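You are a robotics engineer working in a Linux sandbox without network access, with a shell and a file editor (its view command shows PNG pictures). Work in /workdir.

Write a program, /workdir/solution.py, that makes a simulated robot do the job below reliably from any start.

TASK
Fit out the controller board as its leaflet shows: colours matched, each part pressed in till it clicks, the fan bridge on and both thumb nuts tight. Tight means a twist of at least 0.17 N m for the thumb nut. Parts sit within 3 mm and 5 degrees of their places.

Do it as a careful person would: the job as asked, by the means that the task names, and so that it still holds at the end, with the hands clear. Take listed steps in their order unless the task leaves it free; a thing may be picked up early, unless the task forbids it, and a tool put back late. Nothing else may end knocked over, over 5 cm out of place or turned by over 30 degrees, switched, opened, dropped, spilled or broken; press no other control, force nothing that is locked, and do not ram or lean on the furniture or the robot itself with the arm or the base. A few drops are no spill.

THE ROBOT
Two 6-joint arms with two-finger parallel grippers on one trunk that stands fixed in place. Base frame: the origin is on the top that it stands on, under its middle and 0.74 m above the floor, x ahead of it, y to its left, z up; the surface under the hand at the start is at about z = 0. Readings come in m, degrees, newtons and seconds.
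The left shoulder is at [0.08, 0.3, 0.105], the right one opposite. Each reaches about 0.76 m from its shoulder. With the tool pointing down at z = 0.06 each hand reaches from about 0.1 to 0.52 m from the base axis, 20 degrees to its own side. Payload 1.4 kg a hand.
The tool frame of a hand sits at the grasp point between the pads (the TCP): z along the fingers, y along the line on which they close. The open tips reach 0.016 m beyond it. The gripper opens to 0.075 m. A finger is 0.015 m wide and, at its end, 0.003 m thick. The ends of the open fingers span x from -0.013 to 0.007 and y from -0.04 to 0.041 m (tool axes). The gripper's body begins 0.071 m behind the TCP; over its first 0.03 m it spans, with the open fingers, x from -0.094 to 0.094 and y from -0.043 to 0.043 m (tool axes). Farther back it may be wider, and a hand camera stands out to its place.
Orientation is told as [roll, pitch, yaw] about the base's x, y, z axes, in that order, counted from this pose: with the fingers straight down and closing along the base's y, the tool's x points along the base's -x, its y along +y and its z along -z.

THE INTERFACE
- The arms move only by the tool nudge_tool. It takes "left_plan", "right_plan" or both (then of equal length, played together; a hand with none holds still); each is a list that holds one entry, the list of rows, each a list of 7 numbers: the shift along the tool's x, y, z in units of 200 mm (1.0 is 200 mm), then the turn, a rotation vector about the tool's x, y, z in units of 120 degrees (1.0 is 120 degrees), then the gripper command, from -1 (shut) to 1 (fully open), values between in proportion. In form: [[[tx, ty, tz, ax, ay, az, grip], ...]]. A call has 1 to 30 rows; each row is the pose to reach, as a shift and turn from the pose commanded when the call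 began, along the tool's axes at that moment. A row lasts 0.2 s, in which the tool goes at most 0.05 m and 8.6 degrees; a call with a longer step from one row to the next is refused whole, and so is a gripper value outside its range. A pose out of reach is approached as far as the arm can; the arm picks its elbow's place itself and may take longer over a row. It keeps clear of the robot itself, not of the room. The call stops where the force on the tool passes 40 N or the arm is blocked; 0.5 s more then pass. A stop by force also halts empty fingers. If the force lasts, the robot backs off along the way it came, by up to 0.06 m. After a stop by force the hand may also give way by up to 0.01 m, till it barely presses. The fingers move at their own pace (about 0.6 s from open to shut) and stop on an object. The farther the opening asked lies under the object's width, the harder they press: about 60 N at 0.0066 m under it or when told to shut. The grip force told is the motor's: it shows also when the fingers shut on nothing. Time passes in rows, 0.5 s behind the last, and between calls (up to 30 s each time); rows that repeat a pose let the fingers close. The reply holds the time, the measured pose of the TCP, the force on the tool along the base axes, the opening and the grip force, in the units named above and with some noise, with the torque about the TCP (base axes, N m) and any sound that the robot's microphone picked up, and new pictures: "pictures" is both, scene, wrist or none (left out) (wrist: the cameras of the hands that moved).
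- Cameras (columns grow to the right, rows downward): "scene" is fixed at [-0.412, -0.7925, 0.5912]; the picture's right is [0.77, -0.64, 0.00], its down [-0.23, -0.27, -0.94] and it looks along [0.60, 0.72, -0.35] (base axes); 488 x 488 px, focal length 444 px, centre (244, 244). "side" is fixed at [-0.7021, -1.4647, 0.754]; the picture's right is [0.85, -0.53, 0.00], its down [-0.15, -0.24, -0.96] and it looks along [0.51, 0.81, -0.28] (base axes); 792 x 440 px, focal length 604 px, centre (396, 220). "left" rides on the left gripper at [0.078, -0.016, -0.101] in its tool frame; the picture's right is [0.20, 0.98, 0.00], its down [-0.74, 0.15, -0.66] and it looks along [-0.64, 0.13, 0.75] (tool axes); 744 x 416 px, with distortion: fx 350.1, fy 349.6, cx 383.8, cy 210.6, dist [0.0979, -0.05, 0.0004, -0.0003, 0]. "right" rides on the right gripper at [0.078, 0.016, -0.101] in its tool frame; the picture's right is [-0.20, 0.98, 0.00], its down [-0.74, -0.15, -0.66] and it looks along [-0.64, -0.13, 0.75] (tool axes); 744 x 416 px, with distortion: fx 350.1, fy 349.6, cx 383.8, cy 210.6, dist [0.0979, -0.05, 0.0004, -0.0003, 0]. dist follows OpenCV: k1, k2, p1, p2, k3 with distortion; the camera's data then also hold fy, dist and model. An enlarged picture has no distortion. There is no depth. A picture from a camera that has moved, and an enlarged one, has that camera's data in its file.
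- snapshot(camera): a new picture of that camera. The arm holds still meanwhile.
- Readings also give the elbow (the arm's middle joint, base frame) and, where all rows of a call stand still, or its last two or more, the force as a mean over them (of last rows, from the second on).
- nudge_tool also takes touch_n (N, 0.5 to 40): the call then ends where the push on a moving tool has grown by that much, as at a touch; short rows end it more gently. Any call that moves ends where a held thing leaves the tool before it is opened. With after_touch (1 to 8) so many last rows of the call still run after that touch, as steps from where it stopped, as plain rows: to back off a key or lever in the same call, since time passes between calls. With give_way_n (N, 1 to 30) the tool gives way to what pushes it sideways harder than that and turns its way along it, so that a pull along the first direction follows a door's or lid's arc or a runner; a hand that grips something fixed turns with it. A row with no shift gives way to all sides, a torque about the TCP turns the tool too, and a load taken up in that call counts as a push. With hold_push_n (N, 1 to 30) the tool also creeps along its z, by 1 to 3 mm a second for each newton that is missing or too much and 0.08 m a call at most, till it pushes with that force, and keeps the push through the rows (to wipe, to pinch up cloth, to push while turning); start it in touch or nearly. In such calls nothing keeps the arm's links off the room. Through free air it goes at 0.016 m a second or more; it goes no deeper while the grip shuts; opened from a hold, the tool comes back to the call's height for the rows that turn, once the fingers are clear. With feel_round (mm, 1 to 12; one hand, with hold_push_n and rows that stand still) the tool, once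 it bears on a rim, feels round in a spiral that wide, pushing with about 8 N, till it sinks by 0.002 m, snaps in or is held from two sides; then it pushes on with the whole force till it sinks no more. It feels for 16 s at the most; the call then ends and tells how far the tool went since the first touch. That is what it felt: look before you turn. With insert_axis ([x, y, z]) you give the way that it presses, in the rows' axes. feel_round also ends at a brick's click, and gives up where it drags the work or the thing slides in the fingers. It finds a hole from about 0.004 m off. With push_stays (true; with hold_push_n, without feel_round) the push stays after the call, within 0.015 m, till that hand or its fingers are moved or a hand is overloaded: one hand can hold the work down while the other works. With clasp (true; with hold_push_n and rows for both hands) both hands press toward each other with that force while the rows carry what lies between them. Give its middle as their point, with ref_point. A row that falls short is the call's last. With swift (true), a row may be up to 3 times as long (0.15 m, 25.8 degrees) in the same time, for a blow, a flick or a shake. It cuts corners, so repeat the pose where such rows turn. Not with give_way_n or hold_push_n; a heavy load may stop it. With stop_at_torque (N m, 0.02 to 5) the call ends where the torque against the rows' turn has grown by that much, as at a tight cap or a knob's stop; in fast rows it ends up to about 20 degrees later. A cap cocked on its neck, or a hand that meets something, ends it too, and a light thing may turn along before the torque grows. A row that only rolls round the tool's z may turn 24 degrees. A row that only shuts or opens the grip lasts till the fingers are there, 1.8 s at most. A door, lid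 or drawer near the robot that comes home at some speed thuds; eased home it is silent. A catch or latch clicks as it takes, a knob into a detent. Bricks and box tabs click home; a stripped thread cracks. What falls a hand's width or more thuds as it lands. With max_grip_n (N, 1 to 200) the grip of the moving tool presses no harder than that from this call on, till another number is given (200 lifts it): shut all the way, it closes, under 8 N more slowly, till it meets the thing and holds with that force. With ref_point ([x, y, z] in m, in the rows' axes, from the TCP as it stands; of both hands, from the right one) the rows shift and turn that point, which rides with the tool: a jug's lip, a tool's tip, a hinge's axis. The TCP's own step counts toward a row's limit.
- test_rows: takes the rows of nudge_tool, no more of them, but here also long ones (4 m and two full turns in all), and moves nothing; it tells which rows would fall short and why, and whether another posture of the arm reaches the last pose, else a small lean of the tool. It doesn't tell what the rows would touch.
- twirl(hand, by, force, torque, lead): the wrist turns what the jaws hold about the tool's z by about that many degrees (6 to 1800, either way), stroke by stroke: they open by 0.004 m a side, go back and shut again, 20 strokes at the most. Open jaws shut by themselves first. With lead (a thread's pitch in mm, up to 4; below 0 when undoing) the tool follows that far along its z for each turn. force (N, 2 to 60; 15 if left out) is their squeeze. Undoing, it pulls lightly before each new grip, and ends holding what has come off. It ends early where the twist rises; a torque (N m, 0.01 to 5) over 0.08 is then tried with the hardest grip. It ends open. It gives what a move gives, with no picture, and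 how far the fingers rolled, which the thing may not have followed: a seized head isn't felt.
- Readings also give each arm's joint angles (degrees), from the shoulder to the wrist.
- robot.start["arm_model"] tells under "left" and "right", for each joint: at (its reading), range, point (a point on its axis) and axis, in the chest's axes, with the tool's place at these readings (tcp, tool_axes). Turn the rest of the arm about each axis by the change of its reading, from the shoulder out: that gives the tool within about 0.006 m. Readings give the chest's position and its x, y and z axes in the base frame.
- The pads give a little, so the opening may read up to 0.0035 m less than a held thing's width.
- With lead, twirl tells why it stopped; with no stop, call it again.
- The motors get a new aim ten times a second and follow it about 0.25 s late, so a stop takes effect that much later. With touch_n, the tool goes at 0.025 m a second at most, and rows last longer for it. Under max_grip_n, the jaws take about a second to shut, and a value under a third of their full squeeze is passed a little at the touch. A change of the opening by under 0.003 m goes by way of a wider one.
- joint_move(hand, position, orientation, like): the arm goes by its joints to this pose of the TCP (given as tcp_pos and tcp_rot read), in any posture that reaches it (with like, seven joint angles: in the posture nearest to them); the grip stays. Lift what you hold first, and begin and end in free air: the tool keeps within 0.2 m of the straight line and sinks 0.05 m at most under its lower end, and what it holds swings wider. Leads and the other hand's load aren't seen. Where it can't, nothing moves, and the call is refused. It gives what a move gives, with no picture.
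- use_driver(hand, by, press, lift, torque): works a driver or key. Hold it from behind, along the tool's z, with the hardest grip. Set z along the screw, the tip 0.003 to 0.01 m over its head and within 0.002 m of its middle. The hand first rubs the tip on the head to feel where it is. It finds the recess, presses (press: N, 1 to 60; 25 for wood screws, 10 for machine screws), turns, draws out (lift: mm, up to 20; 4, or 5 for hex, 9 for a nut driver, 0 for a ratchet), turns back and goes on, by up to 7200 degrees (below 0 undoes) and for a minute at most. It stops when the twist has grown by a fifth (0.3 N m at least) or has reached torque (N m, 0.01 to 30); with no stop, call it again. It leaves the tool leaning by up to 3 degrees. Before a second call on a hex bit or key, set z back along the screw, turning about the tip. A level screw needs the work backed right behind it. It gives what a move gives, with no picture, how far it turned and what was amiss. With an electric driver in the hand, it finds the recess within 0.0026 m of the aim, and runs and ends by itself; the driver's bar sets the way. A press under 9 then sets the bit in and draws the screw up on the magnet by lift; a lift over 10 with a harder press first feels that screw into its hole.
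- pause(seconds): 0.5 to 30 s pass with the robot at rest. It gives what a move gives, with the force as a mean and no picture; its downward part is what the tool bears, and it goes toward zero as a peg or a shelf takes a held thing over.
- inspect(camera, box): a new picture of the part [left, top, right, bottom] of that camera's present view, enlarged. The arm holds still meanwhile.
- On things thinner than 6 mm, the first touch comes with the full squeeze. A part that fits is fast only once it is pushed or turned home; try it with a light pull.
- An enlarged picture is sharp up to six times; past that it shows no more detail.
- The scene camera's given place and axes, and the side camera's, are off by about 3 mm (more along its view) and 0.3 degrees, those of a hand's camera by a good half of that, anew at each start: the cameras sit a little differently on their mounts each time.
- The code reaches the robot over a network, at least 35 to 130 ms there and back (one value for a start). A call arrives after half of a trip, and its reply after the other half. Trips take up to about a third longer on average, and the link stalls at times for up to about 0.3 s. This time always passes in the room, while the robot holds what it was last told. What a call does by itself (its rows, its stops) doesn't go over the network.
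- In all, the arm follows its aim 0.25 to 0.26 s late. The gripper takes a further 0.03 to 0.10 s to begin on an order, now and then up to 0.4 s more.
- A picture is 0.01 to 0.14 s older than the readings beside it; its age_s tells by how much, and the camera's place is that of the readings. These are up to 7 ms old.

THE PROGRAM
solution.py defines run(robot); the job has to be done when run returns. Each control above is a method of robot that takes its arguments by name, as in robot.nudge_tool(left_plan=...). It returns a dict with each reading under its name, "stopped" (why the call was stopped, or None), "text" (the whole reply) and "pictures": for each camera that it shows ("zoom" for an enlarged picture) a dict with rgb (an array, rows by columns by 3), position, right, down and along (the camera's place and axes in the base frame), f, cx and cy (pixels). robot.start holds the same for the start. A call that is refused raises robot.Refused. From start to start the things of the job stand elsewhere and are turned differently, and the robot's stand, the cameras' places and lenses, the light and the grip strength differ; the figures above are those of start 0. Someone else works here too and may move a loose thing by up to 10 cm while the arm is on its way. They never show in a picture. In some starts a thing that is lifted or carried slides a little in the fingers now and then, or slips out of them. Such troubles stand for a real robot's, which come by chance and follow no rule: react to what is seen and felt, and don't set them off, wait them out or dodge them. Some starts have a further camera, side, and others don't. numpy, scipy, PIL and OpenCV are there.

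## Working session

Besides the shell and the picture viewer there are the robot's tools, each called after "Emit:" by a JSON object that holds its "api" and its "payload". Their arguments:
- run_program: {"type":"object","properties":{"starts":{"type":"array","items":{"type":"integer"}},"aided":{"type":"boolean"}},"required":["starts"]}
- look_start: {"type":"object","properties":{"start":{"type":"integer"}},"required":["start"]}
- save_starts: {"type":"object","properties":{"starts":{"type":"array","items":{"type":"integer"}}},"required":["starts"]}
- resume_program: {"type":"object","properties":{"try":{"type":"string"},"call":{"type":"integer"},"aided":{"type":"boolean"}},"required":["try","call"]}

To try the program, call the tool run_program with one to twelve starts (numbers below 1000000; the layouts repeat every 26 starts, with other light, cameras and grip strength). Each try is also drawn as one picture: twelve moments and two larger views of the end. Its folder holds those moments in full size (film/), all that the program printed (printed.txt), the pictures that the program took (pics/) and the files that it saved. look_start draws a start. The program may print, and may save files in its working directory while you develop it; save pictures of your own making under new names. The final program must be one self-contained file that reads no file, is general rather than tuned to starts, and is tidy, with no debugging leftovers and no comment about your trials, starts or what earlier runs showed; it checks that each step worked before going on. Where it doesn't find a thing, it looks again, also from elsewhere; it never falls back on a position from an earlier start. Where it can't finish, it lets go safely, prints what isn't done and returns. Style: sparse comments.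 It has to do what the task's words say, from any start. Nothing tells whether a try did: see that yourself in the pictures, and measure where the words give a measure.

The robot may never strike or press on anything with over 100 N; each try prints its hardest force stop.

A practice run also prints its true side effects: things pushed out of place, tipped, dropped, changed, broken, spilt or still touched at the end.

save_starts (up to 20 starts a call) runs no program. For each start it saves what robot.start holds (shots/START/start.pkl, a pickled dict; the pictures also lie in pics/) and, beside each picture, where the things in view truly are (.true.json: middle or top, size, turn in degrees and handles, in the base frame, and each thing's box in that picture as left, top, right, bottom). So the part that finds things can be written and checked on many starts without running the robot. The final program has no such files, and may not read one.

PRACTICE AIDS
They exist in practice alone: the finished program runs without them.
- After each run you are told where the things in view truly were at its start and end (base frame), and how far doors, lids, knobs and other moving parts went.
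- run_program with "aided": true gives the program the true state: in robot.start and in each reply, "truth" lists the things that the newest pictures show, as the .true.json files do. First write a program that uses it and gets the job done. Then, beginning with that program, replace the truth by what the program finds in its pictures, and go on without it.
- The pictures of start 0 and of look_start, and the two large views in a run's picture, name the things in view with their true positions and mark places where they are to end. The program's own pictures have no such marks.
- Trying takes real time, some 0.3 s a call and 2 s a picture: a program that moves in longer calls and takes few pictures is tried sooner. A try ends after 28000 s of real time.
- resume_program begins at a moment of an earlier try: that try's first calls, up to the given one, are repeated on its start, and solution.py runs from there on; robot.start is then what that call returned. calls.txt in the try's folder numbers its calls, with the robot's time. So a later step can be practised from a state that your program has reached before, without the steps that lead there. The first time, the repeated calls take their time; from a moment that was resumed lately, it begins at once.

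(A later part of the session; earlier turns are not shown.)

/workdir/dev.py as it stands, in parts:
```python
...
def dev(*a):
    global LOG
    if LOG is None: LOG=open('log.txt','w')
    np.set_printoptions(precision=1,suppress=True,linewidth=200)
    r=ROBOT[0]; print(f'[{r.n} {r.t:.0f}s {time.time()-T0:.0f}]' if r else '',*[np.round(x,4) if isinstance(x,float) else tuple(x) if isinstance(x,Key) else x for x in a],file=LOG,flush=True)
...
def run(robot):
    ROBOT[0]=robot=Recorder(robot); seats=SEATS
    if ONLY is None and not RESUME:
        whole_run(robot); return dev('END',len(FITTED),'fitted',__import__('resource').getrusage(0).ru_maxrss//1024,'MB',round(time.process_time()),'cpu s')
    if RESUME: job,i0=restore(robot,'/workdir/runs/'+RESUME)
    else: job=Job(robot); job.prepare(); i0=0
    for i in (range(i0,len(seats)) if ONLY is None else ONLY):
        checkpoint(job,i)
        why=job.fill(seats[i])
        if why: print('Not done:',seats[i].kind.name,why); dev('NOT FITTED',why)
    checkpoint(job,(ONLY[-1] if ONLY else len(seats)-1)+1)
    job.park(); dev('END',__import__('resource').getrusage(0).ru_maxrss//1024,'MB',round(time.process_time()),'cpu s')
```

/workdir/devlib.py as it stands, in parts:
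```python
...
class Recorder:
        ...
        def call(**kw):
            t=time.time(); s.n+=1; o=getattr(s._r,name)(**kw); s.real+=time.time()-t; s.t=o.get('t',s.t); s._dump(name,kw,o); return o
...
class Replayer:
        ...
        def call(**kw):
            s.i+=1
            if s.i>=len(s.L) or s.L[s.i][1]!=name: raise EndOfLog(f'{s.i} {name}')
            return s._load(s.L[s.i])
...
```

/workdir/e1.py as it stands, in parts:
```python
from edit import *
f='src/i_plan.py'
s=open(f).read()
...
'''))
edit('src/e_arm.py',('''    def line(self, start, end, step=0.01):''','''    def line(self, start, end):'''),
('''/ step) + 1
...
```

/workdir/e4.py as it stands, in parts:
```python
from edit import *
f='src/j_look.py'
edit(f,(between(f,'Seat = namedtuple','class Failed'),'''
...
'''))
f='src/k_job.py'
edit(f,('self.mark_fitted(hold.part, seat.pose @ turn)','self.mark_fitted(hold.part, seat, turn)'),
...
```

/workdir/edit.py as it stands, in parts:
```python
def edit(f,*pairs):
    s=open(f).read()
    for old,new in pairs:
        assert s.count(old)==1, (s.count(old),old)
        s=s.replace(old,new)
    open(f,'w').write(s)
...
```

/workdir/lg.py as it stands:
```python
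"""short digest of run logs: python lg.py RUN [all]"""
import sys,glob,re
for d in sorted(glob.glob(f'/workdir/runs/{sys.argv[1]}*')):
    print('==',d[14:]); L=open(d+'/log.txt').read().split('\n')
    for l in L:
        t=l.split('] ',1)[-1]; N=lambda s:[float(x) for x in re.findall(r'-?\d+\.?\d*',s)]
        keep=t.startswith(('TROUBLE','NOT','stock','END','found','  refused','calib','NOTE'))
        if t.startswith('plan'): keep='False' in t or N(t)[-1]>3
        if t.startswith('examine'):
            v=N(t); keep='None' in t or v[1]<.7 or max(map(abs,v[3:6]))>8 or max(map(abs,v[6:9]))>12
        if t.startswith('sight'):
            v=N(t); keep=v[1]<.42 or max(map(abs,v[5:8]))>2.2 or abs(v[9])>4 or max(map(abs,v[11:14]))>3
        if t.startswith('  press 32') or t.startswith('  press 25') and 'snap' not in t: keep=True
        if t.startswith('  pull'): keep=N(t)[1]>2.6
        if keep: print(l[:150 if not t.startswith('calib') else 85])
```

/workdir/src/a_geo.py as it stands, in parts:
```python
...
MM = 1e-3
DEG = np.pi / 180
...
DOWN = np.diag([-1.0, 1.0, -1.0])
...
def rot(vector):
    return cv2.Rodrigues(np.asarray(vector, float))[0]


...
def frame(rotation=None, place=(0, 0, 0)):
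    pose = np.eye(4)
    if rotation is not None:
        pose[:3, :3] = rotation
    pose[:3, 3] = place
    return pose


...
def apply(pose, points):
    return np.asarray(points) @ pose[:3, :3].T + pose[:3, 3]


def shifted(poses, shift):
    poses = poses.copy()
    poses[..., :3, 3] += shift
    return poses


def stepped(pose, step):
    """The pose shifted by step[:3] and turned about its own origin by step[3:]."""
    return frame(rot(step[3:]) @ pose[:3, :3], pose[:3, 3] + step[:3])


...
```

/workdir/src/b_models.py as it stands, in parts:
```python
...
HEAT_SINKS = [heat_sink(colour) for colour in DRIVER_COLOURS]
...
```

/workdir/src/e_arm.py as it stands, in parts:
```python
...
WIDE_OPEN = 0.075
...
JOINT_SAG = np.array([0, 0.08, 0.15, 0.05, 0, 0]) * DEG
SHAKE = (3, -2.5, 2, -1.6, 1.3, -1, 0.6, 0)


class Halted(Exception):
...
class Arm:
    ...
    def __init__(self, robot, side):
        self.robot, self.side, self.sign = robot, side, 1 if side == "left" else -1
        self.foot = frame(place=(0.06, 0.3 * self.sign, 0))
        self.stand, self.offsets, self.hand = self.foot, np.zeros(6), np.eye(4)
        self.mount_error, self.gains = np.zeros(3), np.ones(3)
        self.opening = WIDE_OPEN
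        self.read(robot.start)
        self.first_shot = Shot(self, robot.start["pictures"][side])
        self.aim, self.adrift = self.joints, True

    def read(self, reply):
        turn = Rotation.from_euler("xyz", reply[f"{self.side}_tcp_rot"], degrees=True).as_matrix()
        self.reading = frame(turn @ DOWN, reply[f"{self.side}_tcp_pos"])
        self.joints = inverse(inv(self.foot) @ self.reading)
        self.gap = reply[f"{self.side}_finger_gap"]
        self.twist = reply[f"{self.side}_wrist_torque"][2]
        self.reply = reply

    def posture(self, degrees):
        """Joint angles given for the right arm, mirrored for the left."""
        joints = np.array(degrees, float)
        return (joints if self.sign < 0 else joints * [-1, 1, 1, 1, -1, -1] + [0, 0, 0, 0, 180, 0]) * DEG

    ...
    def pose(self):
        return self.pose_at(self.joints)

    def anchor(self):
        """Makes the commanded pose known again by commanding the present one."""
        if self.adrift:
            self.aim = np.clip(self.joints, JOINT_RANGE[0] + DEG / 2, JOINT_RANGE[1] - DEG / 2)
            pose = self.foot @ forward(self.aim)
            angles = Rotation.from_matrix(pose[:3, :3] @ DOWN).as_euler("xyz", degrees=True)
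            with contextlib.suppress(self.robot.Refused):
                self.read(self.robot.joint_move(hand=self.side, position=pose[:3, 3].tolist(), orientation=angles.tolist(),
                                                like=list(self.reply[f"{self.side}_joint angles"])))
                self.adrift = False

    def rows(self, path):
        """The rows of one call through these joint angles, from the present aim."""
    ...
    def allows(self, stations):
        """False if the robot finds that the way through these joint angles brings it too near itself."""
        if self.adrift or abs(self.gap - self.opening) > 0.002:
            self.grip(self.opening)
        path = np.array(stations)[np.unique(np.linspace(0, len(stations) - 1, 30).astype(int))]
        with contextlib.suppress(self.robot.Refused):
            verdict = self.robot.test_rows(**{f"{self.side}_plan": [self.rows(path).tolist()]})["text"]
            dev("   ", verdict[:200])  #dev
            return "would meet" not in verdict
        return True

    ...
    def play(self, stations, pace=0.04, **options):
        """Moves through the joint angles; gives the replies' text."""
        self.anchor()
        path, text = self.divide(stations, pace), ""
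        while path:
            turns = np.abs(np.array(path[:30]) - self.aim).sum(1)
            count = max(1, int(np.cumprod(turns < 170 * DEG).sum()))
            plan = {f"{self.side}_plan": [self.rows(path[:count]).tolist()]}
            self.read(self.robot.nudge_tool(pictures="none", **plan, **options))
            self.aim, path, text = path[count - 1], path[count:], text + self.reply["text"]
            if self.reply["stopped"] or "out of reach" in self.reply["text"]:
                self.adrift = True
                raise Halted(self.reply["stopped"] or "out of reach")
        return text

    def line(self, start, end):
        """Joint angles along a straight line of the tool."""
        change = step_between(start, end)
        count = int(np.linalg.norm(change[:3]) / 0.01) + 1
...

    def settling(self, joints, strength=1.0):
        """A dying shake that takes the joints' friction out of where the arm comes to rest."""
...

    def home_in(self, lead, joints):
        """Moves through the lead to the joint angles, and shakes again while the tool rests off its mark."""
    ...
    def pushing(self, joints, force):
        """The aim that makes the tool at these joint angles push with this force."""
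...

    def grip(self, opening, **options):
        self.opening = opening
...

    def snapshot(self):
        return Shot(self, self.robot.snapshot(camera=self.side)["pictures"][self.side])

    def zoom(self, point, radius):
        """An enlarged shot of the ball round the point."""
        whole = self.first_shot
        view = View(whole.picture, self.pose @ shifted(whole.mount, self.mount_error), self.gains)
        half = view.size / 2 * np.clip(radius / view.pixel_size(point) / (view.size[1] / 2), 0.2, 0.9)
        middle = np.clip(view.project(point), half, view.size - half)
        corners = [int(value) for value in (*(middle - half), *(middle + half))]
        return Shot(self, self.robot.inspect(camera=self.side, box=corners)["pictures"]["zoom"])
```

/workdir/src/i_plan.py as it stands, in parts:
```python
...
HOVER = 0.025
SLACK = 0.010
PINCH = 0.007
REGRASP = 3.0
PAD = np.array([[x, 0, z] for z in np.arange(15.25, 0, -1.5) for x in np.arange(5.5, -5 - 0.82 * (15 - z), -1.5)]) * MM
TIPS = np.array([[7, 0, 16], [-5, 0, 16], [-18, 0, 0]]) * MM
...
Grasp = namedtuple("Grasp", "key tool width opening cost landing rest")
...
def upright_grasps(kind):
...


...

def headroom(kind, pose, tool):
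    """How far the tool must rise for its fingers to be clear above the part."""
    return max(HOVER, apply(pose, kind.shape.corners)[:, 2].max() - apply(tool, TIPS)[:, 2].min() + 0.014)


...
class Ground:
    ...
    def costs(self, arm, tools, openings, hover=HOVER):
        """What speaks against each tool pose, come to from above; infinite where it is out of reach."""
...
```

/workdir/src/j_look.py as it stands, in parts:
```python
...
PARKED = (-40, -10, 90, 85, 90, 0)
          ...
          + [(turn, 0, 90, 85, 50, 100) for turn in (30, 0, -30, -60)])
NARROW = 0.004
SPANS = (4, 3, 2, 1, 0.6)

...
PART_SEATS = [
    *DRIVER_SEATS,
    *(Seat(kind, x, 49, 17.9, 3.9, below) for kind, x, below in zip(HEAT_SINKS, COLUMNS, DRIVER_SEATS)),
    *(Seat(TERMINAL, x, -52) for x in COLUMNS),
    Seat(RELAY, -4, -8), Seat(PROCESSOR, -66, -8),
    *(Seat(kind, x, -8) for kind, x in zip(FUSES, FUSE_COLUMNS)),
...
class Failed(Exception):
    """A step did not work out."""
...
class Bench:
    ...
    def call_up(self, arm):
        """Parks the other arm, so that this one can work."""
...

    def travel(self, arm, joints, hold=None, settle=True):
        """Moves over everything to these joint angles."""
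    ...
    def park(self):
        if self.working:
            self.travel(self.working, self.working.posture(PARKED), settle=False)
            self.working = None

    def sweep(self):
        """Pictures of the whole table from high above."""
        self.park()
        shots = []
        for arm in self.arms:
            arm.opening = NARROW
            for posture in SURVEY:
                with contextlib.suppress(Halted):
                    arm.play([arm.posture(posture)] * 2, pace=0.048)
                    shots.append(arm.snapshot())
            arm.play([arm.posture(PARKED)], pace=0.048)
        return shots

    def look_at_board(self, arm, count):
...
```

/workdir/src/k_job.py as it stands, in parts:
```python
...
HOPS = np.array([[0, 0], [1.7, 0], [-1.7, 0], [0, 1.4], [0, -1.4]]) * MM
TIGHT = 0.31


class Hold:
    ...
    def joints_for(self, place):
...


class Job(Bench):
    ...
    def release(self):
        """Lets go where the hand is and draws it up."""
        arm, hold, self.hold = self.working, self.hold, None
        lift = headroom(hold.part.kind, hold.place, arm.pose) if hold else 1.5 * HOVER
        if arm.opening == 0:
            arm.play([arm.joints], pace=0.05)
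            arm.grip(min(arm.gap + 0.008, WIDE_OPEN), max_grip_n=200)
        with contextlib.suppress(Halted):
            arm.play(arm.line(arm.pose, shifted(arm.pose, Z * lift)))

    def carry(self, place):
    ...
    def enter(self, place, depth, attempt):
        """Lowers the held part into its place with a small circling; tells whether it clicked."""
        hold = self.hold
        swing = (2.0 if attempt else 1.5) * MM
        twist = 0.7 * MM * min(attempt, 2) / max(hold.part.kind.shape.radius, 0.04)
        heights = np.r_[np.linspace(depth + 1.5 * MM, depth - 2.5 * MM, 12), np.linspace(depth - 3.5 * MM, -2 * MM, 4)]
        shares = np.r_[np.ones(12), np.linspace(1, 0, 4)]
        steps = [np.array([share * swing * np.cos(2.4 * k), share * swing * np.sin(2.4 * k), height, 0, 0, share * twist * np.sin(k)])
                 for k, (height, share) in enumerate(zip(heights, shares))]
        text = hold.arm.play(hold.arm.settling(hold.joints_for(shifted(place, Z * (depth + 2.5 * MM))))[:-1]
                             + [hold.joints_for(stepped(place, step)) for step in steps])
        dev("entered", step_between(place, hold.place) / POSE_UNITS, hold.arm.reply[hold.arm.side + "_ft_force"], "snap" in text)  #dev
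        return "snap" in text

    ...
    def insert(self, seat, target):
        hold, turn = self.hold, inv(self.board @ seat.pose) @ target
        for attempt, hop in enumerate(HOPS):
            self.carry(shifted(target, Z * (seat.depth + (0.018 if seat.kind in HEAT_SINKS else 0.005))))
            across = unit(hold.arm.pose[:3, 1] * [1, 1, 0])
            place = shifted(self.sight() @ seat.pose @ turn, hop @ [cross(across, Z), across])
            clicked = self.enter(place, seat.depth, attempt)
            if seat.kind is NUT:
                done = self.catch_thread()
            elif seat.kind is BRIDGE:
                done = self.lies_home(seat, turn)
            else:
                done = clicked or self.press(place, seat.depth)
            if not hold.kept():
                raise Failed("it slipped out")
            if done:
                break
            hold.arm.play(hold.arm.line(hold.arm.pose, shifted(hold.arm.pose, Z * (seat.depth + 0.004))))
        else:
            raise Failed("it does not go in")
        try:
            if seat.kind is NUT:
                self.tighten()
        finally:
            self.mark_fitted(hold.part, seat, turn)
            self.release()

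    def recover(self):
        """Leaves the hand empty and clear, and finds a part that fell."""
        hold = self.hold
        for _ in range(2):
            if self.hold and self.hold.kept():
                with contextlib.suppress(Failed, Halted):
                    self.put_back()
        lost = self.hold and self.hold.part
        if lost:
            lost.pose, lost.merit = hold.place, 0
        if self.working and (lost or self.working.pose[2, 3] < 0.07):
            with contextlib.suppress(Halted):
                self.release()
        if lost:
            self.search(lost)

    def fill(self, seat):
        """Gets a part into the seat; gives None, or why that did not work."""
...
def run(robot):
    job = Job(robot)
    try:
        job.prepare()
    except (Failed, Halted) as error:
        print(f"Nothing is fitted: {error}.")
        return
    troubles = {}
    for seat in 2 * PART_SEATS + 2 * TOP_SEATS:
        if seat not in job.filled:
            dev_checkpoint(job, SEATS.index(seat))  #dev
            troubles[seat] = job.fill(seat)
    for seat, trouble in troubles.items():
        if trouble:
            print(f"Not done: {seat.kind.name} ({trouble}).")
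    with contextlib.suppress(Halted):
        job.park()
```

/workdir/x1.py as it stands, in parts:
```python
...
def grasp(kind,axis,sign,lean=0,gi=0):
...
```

```bash
cd /workdir && cat > p1.py <<'E'
from edit import *
edit('src/e_arm.py',
('''        self.opening = WIDE_OPEN
        self.read(robot.start)
''','''        self.opening, self.pops = WIDE_OPEN, []
        self.read(robot.start)
'''),
('''    def posture(self, degrees):''','''    def call(self, control, **arguments):
        """Uses a control of the robot, noting where the fingertips were if a catch is heard to let go."""
        reply = getattr(self.robot, control)(**arguments)
        if f"{self.side}_tcp_pos" in reply:
            self.read(reply)
        if "pop" in reply["text"]:
            self.pops.append(Pop(apply(self.pose, 0.015 * Z), "snap" in reply["text"]))
            dev("  POP", "snap" in reply["text"])  #dev
        return reply

    def posture(self, degrees):'''),
('''SHAKE = (3, -2.5, 2, -1.6, 1.3, -1, 0.6, 0)
''','''SHAKE = (3, -2.5, 2, -1.6, 1.3, -1, 0.6, 0)
Pop = namedtuple("Pop", "spot with_click")
'''),
('''                self.read(self.robot.joint_move(hand=self.side, position=pose[:3, 3].tolist(), orientation=angles.tolist(),
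                                                like=list(self.reply[f"{self.side}_joint angles"])))
''','''                self.call("joint_move", hand=self.side, position=pose[:3, 3].tolist(), orientation=angles.tolist(),
                          like=list(self.reply[f"{self.side}_joint angles"]))
'''),
('''self.robot.test_rows(**{f"{self.side}_plan": [self.rows(path).tolist()]})["text"]''','''self.call("test_rows", **{f"{self.side}_plan": [self.rows(path).tolist()]})["text"]'''),
('''self.read(self.robot.nudge_tool(pictures="none", **plan, **options))''','''self.call("nudge_tool", pictures="none", **plan, **options)'''),
('''self.robot.snapshot(camera=self.side)["pictures"]''','''self.call("snapshot", camera=self.side)["pictures"]'''),
('''self.robot.inspect(camera=self.side, box=corners)["pictures"]''','''self.call("inspect", camera=self.side, box=corners)["pictures"]'''),
)
edit('src/j_look.py',
('''            self.travel(self.working, self.working.posture(PARKED), settle=False)
            self.working = None
''','''            self.travel(self.working, self.working.posture(PARKED), settle=False)
            self.working.adrift, self.working = True, None
'''),
('''            arm.play([arm.posture(PARKED)], pace=0.048)
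        return shots''','''            arm.play([arm.posture(PARKED)], pace=0.048)
            arm.adrift = True
        return shots'''),
)
edit('src/i_plan.py',
('''def headroom(kind, pose, tool):''','''def pokes(kind):
    """Poses of the nearly shut fingertips just over the middle of the part's top."""
    found = []
    for yaw, lean in itertools.product(range(0, 360, 30), range(-40, 31, 10)):
        turn = rot(Z * yaw * DEG) @ DOWN @ rot(Y * lean * DEG)
        tip = np.array([np.clip(1 - 60 * turn[2, 0], -5, 7), 0, 17]) * MM
        tool = frame(turn, Z * kind.shape.corners[:, 2].max() - turn @ tip)
        found.append(Grasp(None, tool, 0, NARROW, abs(lean) / 40, None, None))
    return found


def headroom(kind, pose, tool):'''),
('''PINCH = 0.007
''','''PINCH = 0.007
NARROW = 0.004
'''))
edit('src/j_look.py',('NARROW = 0.004\n',''))
edit('src/k_job.py',
('''            arm.grip(min(arm.gap + 0.008, WIDE_OPEN), max_grip_n=200)
        with contextlib.suppress(Halted):
            arm.play(arm.line(arm.pose, shifted(arm.pose, Z * lift)))
''','''            arm.grip(min(arm.gap + 0.008, WIDE_OPEN))
        with contextlib.suppress(Halted):
            arm.play(arm.line(arm.pose, shifted(arm.pose, Z * lift)), max_grip_n=200)
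'''),
('''        text = hold.arm.play(hold.arm.settling(hold.joints_for(shifted(place, Z * (depth + 2.5 * MM))))[:-1]
                             + [hold.joints_for(stepped(place, step)) for step in steps])
''','''        lead = hold.arm.settling(hold.joints_for(shifted(place, Z * (depth + 2.5 * MM))))[:-1]
        path = lead + [hold.joints_for(stepped(place, step)) for step in steps]
        if hold.part.kind in HEAT_SINKS and VARIANT[0]:
            text = hold.arm.play(path[:-VARIANT[0]]) + hold.arm.play(path[-VARIANT[0]:], max_grip_n=VARIANT[1])
        else:
            text = hold.arm.play(path)
'''),
('''            hold.arm.play(hold.arm.line(hold.arm.pose, shifted(hold.arm.pose, Z * (seat.depth + 0.004))))
''','''            hold.arm.play(hold.arm.line(hold.arm.pose, shifted(hold.arm.pose, Z * (seat.depth + 0.004))), max_grip_n=200)
'''),
('''    def recover(self):
''','''    def press_again(self, seat):
        """Presses on a fitted part, gripping its sides if another covers it; tells whether it clicked."""
        covered = any(other.needs is seat for other in self.filled)
        grasps, place = upright_grasps(seat.kind) if covered else pokes(seat.kind), self.board @ seat.pose
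        tools, openings = place @ np.array([grasp.tool for grasp in grasps]), np.array([grasp.opening for grasp in grasps])
        ground = self.ground()
        cost, arm, tool, opening = min((
            (cost + grasp.cost + 0.1 * np.abs(arm.joints_for(tool) - arm.joints).max() + (arm is not self.working), arm, tool, grasp.opening)
            for arm in self.arms for grasp, tool, cost in zip(grasps, tools, ground.costs(arm, shifted(tools, 0.002 * Z), openings))
        ), key=lambda option: option[0])
        if cost > 10:
            raise Failed("there is no room to press it")
        self.call_up(arm)
        arm.opening, raised = opening, shifted(tool, Z * 1.4 * HOVER)
        self.travel(arm, arm.joints_for(raised, 10 * DEG), settle=False)
        try:
            miss = arm.home_in(arm.line(raised, shifted(tool, Z * 0.003)), arm.joints_for(tool))
            text, joints = arm.grip(0) if covered else "", arm.joints
            for force in (8,) if seat.kind in HEAT_SINKS else (8, 15, 23):
                text += "" if "snap" in text else arm.play([arm.pushing(joints, -Z * force)] * 2)
            dev("AGAIN", seat.kind.name, arm.side, round(cost, 1), miss / MM, "snap" in text)  #dev
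        finally:
            self.release()
        return "snap" in text

    def secure(self):
        """Presses home again what may have come loose wherever a catch was heard to let go."""
        def distance(seat):
            return np.linalg.norm((apply(self.board, seat.pose[:3, 3]) - pop.spot)[:2])

        for _ in range(6):
            pops = [arm.pops.pop() for arm in self.arms for _ in arm.pops[:]]
            for pop in {tuple((pop.spot[:2] / 0.03).round()): pop for pop in pops}.values():
                explained = pop.with_click
                for seat in sorted(set(self.filled) & set(PART_SEATS), key=lambda seat: (distance(seat) > 0.016, PART_SEATS.index(seat))):
                    if distance(seat) < (0.016 if explained else 0.055):
                        with contextlib.suppress(Failed, Halted):
                            explained |= self.press_again(seat)

    def recover(self):
'''),
('''            troubles[seat] = job.fill(seat)
''','''            troubles[seat] = job.fill(seat)
            job.secure()
'''),
('TIGHT = 0.31\n','TIGHT = 0.31\nVARIANT = (0, 0)\n'),
)
edit('dev.py',("        why=job.fill(seats[i])\n","        why=job.fill(seats[i]); job.secure()\n"))
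edit('lg.py',("'calib','NOTE'","'calib','NOTE','AGAIN','  POP'"))
E
python p1.py && cat > opt.py <<'E'
START=int(os.getcwd().split('start')[-1])
ONLY=list(range(8))
VARIANT={0:(16,5),1:(6,4)}[START%2]
E
python build.py dev.py opt.py
```

```text
2099 lines
```

Emit:
{"api": "run_program", "payload": {"starts": [42,67,48,53,54,51]}}

```text
start 42: the program ran to its end; ended at 849 s after 403 calls; force stops 0; side effects: none; picture: runs/035_start42/film.png
truly, at the start (base frame, m): fan bridge middle [0.446, 0.309, 0.007], turned -88.0 degrees; red driver module middle [0.365, 0.487, 0.011], turned 174.0 degrees; red heat sink middle [0.491, 0.517, 0.009], turned -39.0 degrees; blue driver module middle [0.166, 0.273, 0.011], turned 117.0 degrees; blue heat sink middle [0.5, 0.632, 0.009], turned -1.0 degrees; yellow heat sink middle [0.186, 0.335, 0.009], turned -11.0 degrees; purple driver module middle [0.281, 0.492, 0.011], turned -102.0 degrees; terminal block middle [0.145, 0.224, 0.011], turned 111.0 degrees; terminal block middle [0.5, 0.129, 0.011], turned 111.0 degrees; terminal block middle [0.483, 0.044, 0.011], turned -64.0 degrees; terminal block middle [0.073, 0.022, 0.011], turned -9.0 degrees; processor module middle [0.44, 0.477, 0.01], turned 127.0 degrees; relay middle [0.502, 0.245, 0.016], turned -150.0 degrees; red fuse middle [0.274, 0.126, 0.015], turned 60.0 degrees; blue fuse middle [0.363, -0.002, 0.015], turned 42.0 degrees; yellow fuse middle [0.33, 0.129, 0.015], turned 67.0 degrees
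truly, at the end (base frame, m): fan bridge middle [0.446, 0.309, 0.007], turned -88.0 degrees; red driver module middle [0.367, 0.369, 0.023], turned -90.0 degrees; red heat sink middle [0.372, 0.369, 0.039], turned 90.0 degrees; blue driver module middle [0.367, 0.323, 0.023], turned -90.0 degrees; blue heat sink middle [0.372, 0.323, 0.039], turned -90.0 degrees; yellow driver module middle [0.367, 0.277, 0.023], turned -90.0 degrees; yellow heat sink middle [0.372, 0.277, 0.039], turned -90.0 degrees; purple driver module middle [0.367, 0.231, 0.024], turned -89.0 degrees; terminal block middle [0.145, 0.224, 0.011], turned 111.0 degrees; terminal block middle [0.5, 0.129, 0.011], turned 111.0 degrees; terminal block middle [0.483, 0.044, 0.011], turned -64.0 degrees; terminal block middle [0.073, 0.022, 0.011], turned -9.0 degrees; processor module middle [0.44, 0.477, 0.01], turned 127.0 degrees; relay middle [0.502, 0.245, 0.016], turned -150.0 degrees; red fuse middle [0.274, 0.126, 0.015], turned 60.0 degrees; blue fuse middle [0.363, -0.002, 0.015], turned 42.0 degrees
Not done: purple driver module it slipped out
Not done: purple heat sink the purple driver module is missing

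start 67: the program ran to its end; ended at 471 s after 217 calls; force stops 0; side effects: none; picture: runs/035_start67/film.png
truly, at the start (base frame, m): fan bridge middle [0.447, 0.134, 0.007], turned -92.0 degrees; red driver module middle [0.257, 0.369, 0.011], turned -11.0 degrees; red heat sink middle [0.269, 0.26, 0.009], turned 60.0 degrees; blue driver module middle [0.228, 0.045, 0.011], turned -166.0 degrees; blue heat sink middle [0.398, 0.372, 0.009], turned -87.0 degrees; yellow driver module middle [0.178, 0.354, 0.011], turned -60.0 degrees; yellow heat sink middle [0.231, 0.182, 0.009], turned -35.0 degrees; purple driver module middle [0.467, 0.354, 0.011], turned 42.0 degrees; purple heat sink middle [0.341, 0.318, 0.009], turned 154.0 degrees; terminal block middle [0.265, -0.067, 0.011], turned -166.0 degrees; terminal block middle [0.501, 0.147, 0.011], turned 85.0 degrees; terminal block middle [0.193, -0.036, 0.011], turned 54.0 degrees; terminal block middle [0.397, -0.08, 0.011], turned -30.0 degrees; processor module middle [0.365, 0.231, 0.011], turned -163.0 degrees; relay middle [0.385, 0.321, 0.016], turned -105.0 degrees; red fuse middle [0.102, 0.001, 0.015], turned 103.0 degrees
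truly, at the end (base frame, m): fan bridge middle [0.447, 0.134, 0.007], turned -92.0 degrees; red driver module middle [0.367, 0.169, 0.023], turned -90.0 degrees; red heat sink middle [0.372, 0.169, 0.039], turned 90.0 degrees; blue driver module middle [0.367, 0.123, 0.023], turned -90.0 degrees; yellow driver module middle [0.367, 0.077, 0.023], turned -90.0 degrees; purple driver module middle [0.367, 0.031, 0.023], turned -90.0 degrees; purple heat sink middle [0.372, 0.031, 0.039], turned 90.0 degrees; terminal block middle [0.265, -0.067, 0.011], turned -166.0 degrees; terminal block middle [0.501, 0.147, 0.011], turned 85.0 degrees; terminal block middle [0.193, -0.036, 0.011], turned 54.0 degrees; terminal block middle [0.397, -0.08, 0.011], turned -30.0 degrees; processor module middle [0.365, 0.231, 0.011], turned -163.0 degrees; relay middle [0.385, 0.321, 0.016], turned -105.0 degrees; red fuse middle [0.102, 0.001, 0.015], turned 103.0 degrees; blue fuse middle [0.432, -0.213, 0.015], turned 169.0 degrees; yellow fuse middle [0.504, -0.015, 0.015], turned 20.0 degrees

start 48: the program ran to its end; ended at 1502 s after 770 calls; force stops 0; side effects: none; picture: runs/035_start48/film.png
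truly, at the start (base frame, m): fan bridge middle [0.448, 0.3, 0.007], turned -90.0 degrees; red heat sink middle [0.497, 0.32, 0.009], turned 3.0 degrees; blue driver module middle [0.213, 0.32, 0.011], turned -129.0 degrees; blue heat sink middle [0.4, 0.439, 0.009], turned -91.0 degrees; yellow driver module middle [0.322, 0.525, 0.011], turned 155.0 degrees; yellow heat sink middle [0.275, 0.444, 0.009], turned -53.0 degrees; purple driver module middle [0.177, 0.538, 0.011], turned -38.0 degrees; terminal block middle [0.515, 0.037, 0.011], turned 64.0 degrees; terminal block middle [0.505, 0.39, 0.011], turned 108.0 degrees; terminal block middle [0.439, 0.034, 0.011], turned -39.0 degrees; processor module middle [0.412, 0.504, 0.01], turned 116.0 degrees; relay middle [0.55, -0.01, 0.016], turned -164.0 degrees; red fuse middle [0.415, 0.111, 0.015], turned -144.0 degrees; blue fuse middle [0.332, 0.124, 0.015], turned 93.0 degrees; yellow fuse middle [0.137, 0.035, 0.015], turned -133.0 degrees; thumb nut middle [0.474, 0.144, 0.007], turned 122.0 degrees
truly, at the end (base frame, m): fan bridge middle [0.448, 0.3, 0.007], turned -90.0 degrees; red driver module middle [0.367, 0.369, 0.023], turned -90.0 degrees; red heat sink middle [0.372, 0.369, 0.039], turned 90.0 degrees; blue driver module middle [0.367, 0.323, 0.023], turned -90.0 degrees; yellow driver module middle [0.367, 0.277, 0.023], turned -90.0 degrees; yellow heat sink middle [0.372, 0.277, 0.039], turned -90.0 degrees; purple driver module middle [0.367, 0.231, 0.023], turned -90.0 degrees; purple heat sink middle [0.404, 0.129, 0.009], turned 0.0 degrees; terminal block middle [0.515, 0.037, 0.011], turned 64.0 degrees; terminal block middle [0.505, 0.39, 0.011], turned 108.0 degrees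; terminal block middle [0.439, 0.034, 0.011], turned -39.0 degrees; processor module middle [0.412, 0.504, 0.01], turned 116.0 degrees; relay middle [0.55, -0.01, 0.016], turned -164.0 degrees; red fuse middle [0.428, 0.103, 0.005], turned -139.0 degrees; blue fuse middle [0.332, 0.124, 0.015], turned 93.0 degrees; yellow fuse middle [0.137, 0.035, 0.015], turned -133.0 degrees
Not done: purple heat sink it does not go in

start 53: the program ran to its end; ended at 518 s after 235 calls; force stops 0; side effects: none; picture: runs/035_start53/film.png
truly, at the start (base frame, m): fan bridge middle [0.428, -0.075, 0.007], turned -88.0 degrees; red driver module middle [0.235, 0.098, 0.011], turned 141.0 degrees; red heat sink middle [0.479, 0.092, 0.009], turned 81.0 degrees; blue driver module middle [0.197, -0.044, 0.011], turned -85.0 degrees; blue heat sink middle [0.483, 0.15, 0.009], turned 48.0 degrees; yellow driver module middle [0.491, -0.099, 0.011], turned 59.0 degrees; yellow heat sink middle [0.502, 0.198, 0.009], turned 2.0 degrees; purple driver module middle [0.188, -0.11, 0.011], turned -30.0 degrees; purple heat sink middle [0.418, 0.174, 0.009], turned 151.0 degrees; terminal block middle [0.153, -0.353, 0.011], turned -175.0 degrees; terminal block middle [0.381, -0.298, 0.011], turned 80.0 degrees; processor module middle [0.495, -0.004, 0.01], turned -118.0 degrees; relay middle [0.5, -0.314, 0.016], turned 90.0 degrees; red fuse middle [0.612, -0.357, 0.015], turned -109.0 degrees; blue fuse middle [0.209, -0.387, 0.015], turned -167.0 degrees; yellow fuse middle [0.217, -0.163, 0.015], turned 174.0 degrees
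truly, at the end (base frame, m): fan bridge middle [0.428, -0.075, 0.007], turned -88.0 degrees; red driver module middle [0.367, -0.031, 0.023], turned -90.0 degrees; red heat sink middle [0.372, -0.031, 0.039], turned -90.0 degrees; blue driver module middle [0.367, -0.077, 0.023], turned -90.0 degrees; blue heat sink middle [0.372, -0.077, 0.039], turned -90.0 degrees; yellow driver module middle [0.367, -0.123, 0.023], turned -90.0 degrees; yellow heat sink middle [0.372, -0.123, 0.039], turned -90.0 degrees; purple driver module middle [0.367, -0.169, 0.023], turned -90.0 degrees; purple heat sink middle [0.372, -0.169, 0.039], turned 90.0 degrees; terminal block middle [0.153, -0.353, 0.011], turned -175.0 degrees; terminal block middle [0.149, -0.271, 0.011], turned 129.0 degrees; terminal block middle [0.195, -0.239, 0.011], turned 93.0 degrees; terminal block middle [0.381, -0.298, 0.011], turned 80.0 degrees; processor module middle [0.495, -0.004, 0.01], turned -118.0 degrees; relay middle [0.5, -0.314, 0.016], turned 90.0 degrees; red fuse middle [0.612, -0.357, 0.015], turned -109.0 degrees

start 54: the program ran to its end; ended at 523 s after 252 calls; force stops 0; side effects: none; picture: runs/035_start54/film.png
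truly, at the start (base frame, m): fan bridge middle [0.466, -0.027, 0.007], turned -89.0 degrees; red driver module middle [0.175, -0.002, 0.011], turned -17.0 degrees; red heat sink middle [0.413, 0.105, 0.009], turned -54.0 degrees; blue driver module middle [0.212, 0.091, 0.011], turned -121.0 degrees; blue heat sink middle [0.349, 0.121, 0.009], turned 37.0 degrees; yellow driver module middle [0.204, -0.061, 0.011], turned -26.0 degrees; yellow heat sink middle [0.312, 0.09, 0.009], turned -166.0 degrees; purple driver module middle [0.387, 0.175, 0.011], turned -99.0 degrees; purple heat sink middle [0.154, -0.112, 0.009], turned -73.0 degrees; terminal block middle [0.413, -0.179, 0.011], turned -69.0 degrees; terminal block middle [0.107, -0.12, 0.011], turned 111.0 degrees; terminal block middle [0.398, -0.288, 0.011], turned 37.0 degrees; processor module middle [0.41, 0.049, 0.01], turned -103.0 degrees; relay middle [0.447, 0.175, 0.016], turned -144.0 degrees; red fuse middle [0.221, -0.379, 0.015], turned -113.0 degrees; blue fuse middle [0.284, -0.277, 0.015], turned -13.0 degrees
truly, at the end (base frame, m): fan bridge middle [0.466, -0.027, 0.007], turned -89.0 degrees; red driver module middle [0.367, -0.031, 0.023], turned -90.0 degrees; red heat sink middle [0.372, -0.031, 0.039], turned -89.0 degrees; blue driver module middle [0.367, -0.077, 0.023], turned -90.0 degrees; blue heat sink middle [0.372, -0.077, 0.039], turned 90.0 degrees; yellow driver module middle [0.367, -0.123, 0.023], turned -90.0 degrees; yellow heat sink middle [0.372, -0.123, 0.039], turned 90.0 degrees; purple driver module middle [0.367, -0.169, 0.023], turned -90.0 degrees; purple heat sink middle [0.372, -0.169, 0.039], turned -90.0 degrees; terminal block middle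 [0.413, -0.179, 0.011], turned -69.0 degrees; terminal block middle [0.231, -0.212, 0.011], turned -105.0 degrees; terminal block middle [0.107, -0.12, 0.011], turned 111.0 degrees; terminal block middle [0.398, -0.288, 0.011], turned 37.0 degrees; processor module middle [0.41, 0.049, 0.01], turned -103.0 degrees; relay middle [0.447, 0.175, 0.016], turned -144.0 degrees; red fuse middle [0.221, -0.379, 0.015], turned -113.0 degrees

start 51: the program ran to its end; ended at 711 s after 348 calls; force stops 0; side effects: none; picture: runs/035_start51/film.png
truly, at the start (base frame, m): fan bridge middle [0.375, -0.057, 0.007], turned -93.0 degrees; red driver module middle [0.093, 0.087, 0.011], turned 20.0 degrees; red heat sink middle [0.19, 0.084, 0.009], turned -171.0 degrees; blue driver module middle [0.133, -0.112, 0.011], turned -100.0 degrees; blue heat sink middle [0.286, 0.198, 0.009], turned -118.0 degrees; yellow driver module middle [0.417, 0.209, 0.011], turned 150.0 degrees; yellow heat sink middle [0.328, 0.178, 0.009], turned -156.0 degrees; purple driver module middle [0.329, 0.128, 0.011], turned -7.0 degrees; terminal block middle [0.262, -0.248, 0.011], turned 37.0 degrees; terminal block middle [0.463, -0.345, 0.011], turned 169.0 degrees; terminal block middle [0.363, -0.205, 0.011], turned -55.0 degrees; terminal block middle [0.018, -0.132, 0.011], turned 69.0 degrees; processor module middle [0.419, 0.145, 0.01], turned -134.0 degrees; relay middle [0.168, -0.006, 0.016], turned 45.0 degrees; red fuse middle [0.129, -0.062, 0.015], turned 113.0 degrees; blue fuse middle [0.456, -0.185, 0.015], turned 119.0 degrees
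truly, at the end (base frame, m): fan bridge middle [0.375, -0.057, 0.007], turned -93.0 degrees; red driver module middle [0.317, 0.019, 0.023], turned -90.0 degrees; red heat sink middle [0.322, 0.019, 0.039], turned -90.0 degrees; blue driver module middle [0.317, -0.027, 0.023], turned -90.0 degrees; blue heat sink middle [0.322, -0.027, 0.039], turned 90.0 degrees; yellow driver module middle [0.317, -0.073, 0.023], turned -90.0 degrees; yellow heat sink middle [0.322, -0.073, 0.039], turned 90.0 degrees; purple driver module middle [0.317, -0.119, 0.023], turned -90.0 degrees; purple heat sink middle [0.322, -0.119, 0.039], turned 90.0 degrees; terminal block middle [0.262, -0.248, 0.011], turned 37.0 degrees; terminal block middle [0.463, -0.345, 0.011], turned 169.0 degrees; terminal block middle [0.363, -0.205, 0.011], turned -55.0 degrees; terminal block middle [0.018, -0.132, 0.011], turned 69.0 degrees; processor module middle [0.419, 0.145, 0.01], turned -134.0 degrees; relay middle [0.168, -0.006, 0.016], turned 45.0 degrees; red fuse middle [0.129, -0.062, 0.015], turned 113.0 degrees
```

```bash
cd /workdir; cat > q9.py <<'E'
import sys,glob,re
for d in sorted(glob.glob(f'runs/{sys.argv[1]}*')):
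    print('==',d[5:]); on=False
    for l in open(d+'/log.txt'):
        t=l.split('] ',1)[-1].strip()
        if t.startswith('plan'):
            on='sink' in t and 'True' in t
            if on: print('\n',t[5:].replace('heat sink ','').split('final')[0],end='')
        elif t.startswith('entered') and on: print('| E',re.findall(r'-?\d+\.?\d*',t)[2],t.split()[-1][0],end=' ')
        elif t.startswith('press') and on: print('p',t.split()[1],re.findall(r'-?\d+\.?\d*',t)[3],'S' if 'snap' in t else '',end=' ')
        elif t.startswith(('POP','AGAIN','TROUBLE')): print('**',t[:75],end=' ')
    print()
E
python q9.py 035
```

```text
== 035_start42
** TROUBLE purple driver module Failed('it slipped out') 
 red left (0, 1, 1, 10, 0, 0) | E 2. F p 9 -3.6  p 19 -5.7  p 25 -6.4  p 32 -11.3  | E -0.6 F p 9 -5.3  p 19 -6.3  p 25 -6.9  p 32 -11.3  | E 0.3 F p 9 -5.1  p 19 -6.4  p 25 -7.4  p 32 -11.7  | E -2.2 F p 9 -5.6  p 19 -6.7  p 25 -7.6  p 32 -12.1  | E -0.4 F p 9 -4.7  p 19 -6.5  p 25 -7.4  p 32 -11.5  ** TROUBLE red heat sink Failed('it does not go in') 
 red left (0, 0, 1, 0, 0, 0) | E 1.6 F p 9 -2. S 
 blue left (0, 1, 1, -30, 0, 0) | E 0.3 F p 9 -0.9  p 19 -6.5  p 25 -7.1  p 32 -10.4  | E 1.2 F p 9 -2.8  p 19 -3.9  p 25 -4.5  p 32 -9.1  | E 0.7 F p 9 -0.6  p 19 -1.9  p 25 -3.1  p 32 -7.1  | E 0.9 F p 9 -0.1  p 19 -1.2  p 25 -2.6  p 32 -6.5  | E 0.8 F p 9 -0.3  p 19 -1.1  p 25 -2.1  p 32 -6.6  ** TROUBLE blue heat sink Failed('it does not go in') 
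 blue left (0, 0, 1, 0, 0, 0) ** TROUBLE blue heat sink Failed('it is not where it was') 
 blue left (0, 0, 1, 0, 0, 0) | E 0.2 F p 9 -1.6 S 
 yellow left (0, 0, 1, 0, 0, 0) | E 2.6 F p 9 -1.2 S 
== 035_start48

 red left (0, 0, 1, 0, 0, 0) | E -0.4 F p 9 -2.4 S 
 blue left (0, 0, 1, 0, 0, 0) | E 1.9 F p 9 -2.2 S 
 yellow left (0, 0, 1, 0, 0, 0) | E 0.5 F p 9 -2.2 S 
 purple left (0, 1, 1, -30, 0, 0) | E 2.4 F p 9 1.3  p 19 -4.8  p 25 -5.4  p 32 -10.  | E 2.1 F p 9 -1.2  p 19 -2.9  p 25 -3.8  p 32 -8.4  | E 2.3 F p 9 0.8  p 19 -1.4  p 25 -3.2  p 32 -7.  | E 3.6 F p 9 1.6  p 19 0.3  p 25 -0.4  p 32 -4.7  | E 3.6 F p 9 2.  p 19 0.  p 25 -0.8  p 32 -5.2  ** TROUBLE purple heat sink Failed('it does not go in') 
 purple left (0, 1, 1, -30, 0, 0) | E 2.1 F p 9 -0.8  p 19 -7.5  p 25 -8.3  p 32 -11.4  | E -0.9 F p 9 -6.9  p 19 -8.2  p 25 -9.2  p 32 -13.5  | E -0.4 F p 9 -7.8  p 19 -9.2  p 25 -9.9  p 32 -13.5  | E -2. F p 9 -6.5  | E -1.2 F p 9 -7.8  ** TROUBLE purple heat sink Failed('it does not go in') 
 purple left (0, 0, 1, 0, 0, 0) ** TROUBLE purple heat sink Failed('it is not where it was') 
 purple left (0, 0, 1, 0, 0, 0) 
 purple left (0, 0, 1, 0, 0, 0) | E 2. F p 9 -2.8  p 19 -4.2  p 25 -4.8  p 32 -5.7  | E 0.4 F p 9 -3.3  p 19 -4.2  p 25 -5.  p 32 -6.3  | E 2.2 F p 9 1.2  p 19 -4.  p 25 -4.6  p 32 -5.4  | E 1.2 F p 9 -3.1  p 19 -3.5  p 25 -4.1  p 32 -6.  | E -0.3 F p 9 -2.7  p 19 -3.4  p 25 -4.1  p 32 -6.3  ** TROUBLE purple heat sink Failed('it does not go in') 
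 purple left (0, 0, 1, 0, 0, 0) 
 purple left (0, 0, 1, 0, 0, 0) | E 1.7 F p 9 -2.3  p 19 -5.4  p 25 -5.9  p 32 -6.8  | E 0.2 F p 9 -5.  p 19 -5.7  p 25 -6.2  p 32 -7.7  | E 1.1 F p 9 -0.5  p 19 -4.3  p 25 -5.  p 32 -6.7  | E 0.2 F p 9 -1.2  p 19 -3.6  p 25 -4.3  p 32 -6.1  | E 0.9 F p 9 -1.2  p 19 -1.9  p 25 -2.4  p 32 -5.7  ** TROUBLE purple heat sink Failed('it does not go in') 
 purple left (0, 0, 1, 0, 0, 0) 
 purple left (0, 0, 1, 0, 0, 0) | E 1.8 F p 9 -2.7  p 19 -5.3  p 25 -5.8  p 32 -6.8  | E 0.1 F p 9 -4.3  p 19 -4.9  p 25 -5.4  p 32 -6.5  | E 1. F p 9 -0.3  p 19 -4.5  p 25 -4.9  p 32 -6.6  | E -0.7 F p 9 -2.4  p 19 -4.  p 25 -4.4  p 32 -6.9  | E 0.8 F p 9 -2.1  p 19 -3.1  p 25 -3.6  p 32 -5.6  ** TROUBLE purple heat sink Failed('it does not go in') 
 purple left (0, 0, 1, 0, 0, 0) 
 purple left (0, 0, 1, 0, 0, 0) | E 2. F p 9 -3.8  p 19 -5.2  p 25 -5.7  p 32 -6.4  | E 0.3 F p 9 -4.4  p 19 -5.1  p 25 -5.6  p 32 -7.6  | E 0.3 F p 9 -2.  p 19 -4.8  p 25 -5.6  p 32 -6.9  | E 0.3 F p 9 -3.7  p 19 -4.8  p 25 -5.3  p 32 -8.1  | E -0.7 F p 9 -3.1  p 19 -3.9  p 25 -4.5  p 32 -7.3  ** TROUBLE purple heat sink Failed('it does not go in') 
 purple left (0, 0, 1, 0, 0, 0) 
 purple left (0, 0, 1, 0, 0, 0) | E 2.3 F p 9 -3.1  p 19 -5.8  p 25 -6.4  p 32 -7.2  | E -0.3 F p 9 -4.  p 19 -5.2  p 25 -5.7  p 32 -6.5  | E 0.6 F p 9 -3.8  p 19 -4.7  p 25 -5.2  p 32 -7.1  | E 1.1 F p 9 -3.9  p 19 -4.9  p 25 -5.5  p 32 -7.1  | E 0.6 F p 9 -3.1  p 19 -3.9  p 25 -4.4  p 32 -5.7  ** TROUBLE purple heat sink Failed('it does not go in') 
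 purple left (0, 0, 1, 0, 0, 0) 
 purple left (0, 0, 1, 0, 0, 0) | E 1.4 F p 9 -3.  p 19 -6.1  p 25 -6.6  p 32 -7.9  | E 0.3 F p 9 -2.1  p 19 -6.3  p 25 -6.8  p 32 -7.6  | E -0.8 F p 9 -4.7  p 19 -6.  p 25 -6.5  p 32 -8.2  | E -0.5 F p 9 -4.6  p 19 -9.3  p 25 -10.  p 32 -10.8  | E -0.6 F p 9 -4.4  p 19 -5.6  p 25 -6.1  p 32 -7.3  ** TROUBLE purple heat sink Failed('it does not go in') 
 purple left (0, 0, 1, 0, 0, 0) 
 purple left (0, 0, 1, 0, 0, 0) | E 1.9 F p 9 -3.5  p 19 -5.1  p 25 -5.6  p 32 -6.3  | E -0.8 F p 9 -4.7  p 19 -5.5  p 25 -6.1  p 32 -8.3  | E 0.7 F p 9 -0.4  p 19 -4.3  p 25 -4.8  p 32 -6.7  | E 0.3 F p 9 -4.1  p 19 -5.1  p 25 -5.6  p 32 -7.  | E 0.9 F p 9 -4.5  p 19 -5.5  p 25 -6.2  p 32 -7.9  ** TROUBLE purple heat sink Failed('it does not go in') 
== 035_start51

 red left (0, 0, 1, 0, 0, 0) 
 red left (0, 0, 1, 0, 0, 0) | E 0.4 T 
 blue left (0, 1, 1, -10, 0, 0) | E 1.8 F p 9 -0. S 
 yellow left (0, 1, 1, -10, 0, 0) | E 4.7 F p 9 3.  p 19 -6.4  p 25 -7.7  p 32 -10.4  | E 0. F p 9 -5.  p 19 -6.8  p 25 -8.  p 32 -12.9  | E -1.8 F p 9 -5.5  p 19 -6.9  p 25 -8.3  p 32 -14.5  | E -1.3 F p 9 -5.7  p 19 -7.5  p 25 -8.9  p 32 -14.9  | E 0.5 F p 9 -5.9  p 19 -7.9  p 25 -9.4  p 32 -12.7  ** TROUBLE yellow heat sink Failed('it does not go in') 
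 yellow right (0, 1, 1, 10, 0, 0) | E -0.6 F p 9 -3.2  p 19 -5.5  p 25 -6.3  p 32 -7.8  | E 1.9 F p 9 -1.9  p 19 -4.3  p 25 -5.5  p 32 -7.1  | E -0.4 F p 9 -2.3  p 19 -4.6  p 25 -5.7  p 32 -6.9  | E 0.3 F p 9 -1.8  p 19 -3.9  p 25 -5.1 S ** POP False ** AGAIN yellow driver module right 0.6 [-0.1  1.6 -0.4] False ** AGAIN yellow heat sink right 0.0 [-0.7  0.6  0.1] True 
 purple left (0, 0, 1, 10, 0, 0) | E 0.6 T ** POP False ** AGAIN purple driver module left 1.1 [ 0.1 -0.   0.2] False ** AGAIN purple heat sink left 0.7 [-0.2  0.3  0.2] False ** AGAIN yellow driver module left 0.7 [-0.3  0.  -0.7] False ** AGAIN yellow heat sink left 0.6 [ 0.1  0.2 -0.1] False 
== 035_start53
** TROUBLE purple driver module Failed('it is not where it was') 
 red left (0, 1, 1, -10, 0, 0) | E 1.9 F p 9 -2.8 S 
 blue left (0, 1, 1, -10, 0, 0) | E -0.8 T 
 yellow left (0, 1, 1, -20, 0, 0) ** POP True | E 0.4 T ** AGAIN yellow driver module left 1.2 [0.5 0.  0.3] True ** AGAIN yellow heat sink left 1.0 [0.4 0.1 0.3] False 
 purple left (0, 0, 1, 30, 0, 0) | E 3. F p 9 -3.2 S ** POP False ** AGAIN purple driver module left 1.5 [-1.5  0.7  0.6] True ** AGAIN purple heat sink right 1.1 [1.1 0.6 0.6] False 
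== 035_start54

 red left (0, 0, 1, -10, 0, 0) 
 red left (0, 1, 1, -10, 0, 0) | E -0.2 T 
 blue right (0, 0, 1, 10, 0, 0) | E -0.9 F p 9 -3.2  p 19 -5. S ** POP False ** AGAIN blue driver module right 0.6 [0.2 0.  0.3] False ** AGAIN blue heat sink right 0.0 [0.7 0.2 0.5] False ** AGAIN red driver module right 0.6 [ 0.5  0.5 -0.4] False ** POP False ** AGAIN yellow driver module right 0.0 [-0.5 -0.2  0.3] False ** AGAIN red heat sink right 0.1 [-0.3 -0.   0.1] False ** AGAIN red driver module right 0.6 [0.2 0.3 0.3] True ** AGAIN red heat sink right 0.0 [-0.4 -0.4  0.2] False 
 yellow right (0, 0, 1, -10, 0, 0) | E 1.3 F p 9 -1.7 S 
 purple right (0, 0, 1, 0, 0, 0) | E 1.3 F p 9 -0.9 S 
== 035_start67
** TROUBLE blue driver module Failed('it is not where it was') 
 red left (0, 0, 1, 0, 0, 0) | E 0.9 F p 9 -1.5 S 
 blue left (0, 0, 1, 0, 0, 0) | E 0.4 F p 9 -1.5 S 
 yellow left (0, 1, 1, 0, 0, 0) | E 2. F ** POP True p 9 -1.8 S ** AGAIN yellow driver module left 0.7 [-0.1 -0.4 -0.2] True ** AGAIN yellow heat sink left 0.1 [ 0.1 -0.4 -0.6] False 
 purple left (0, 1, 1, -10, 0, 0) | E 1.5 F p 9 -0.4 S 
```

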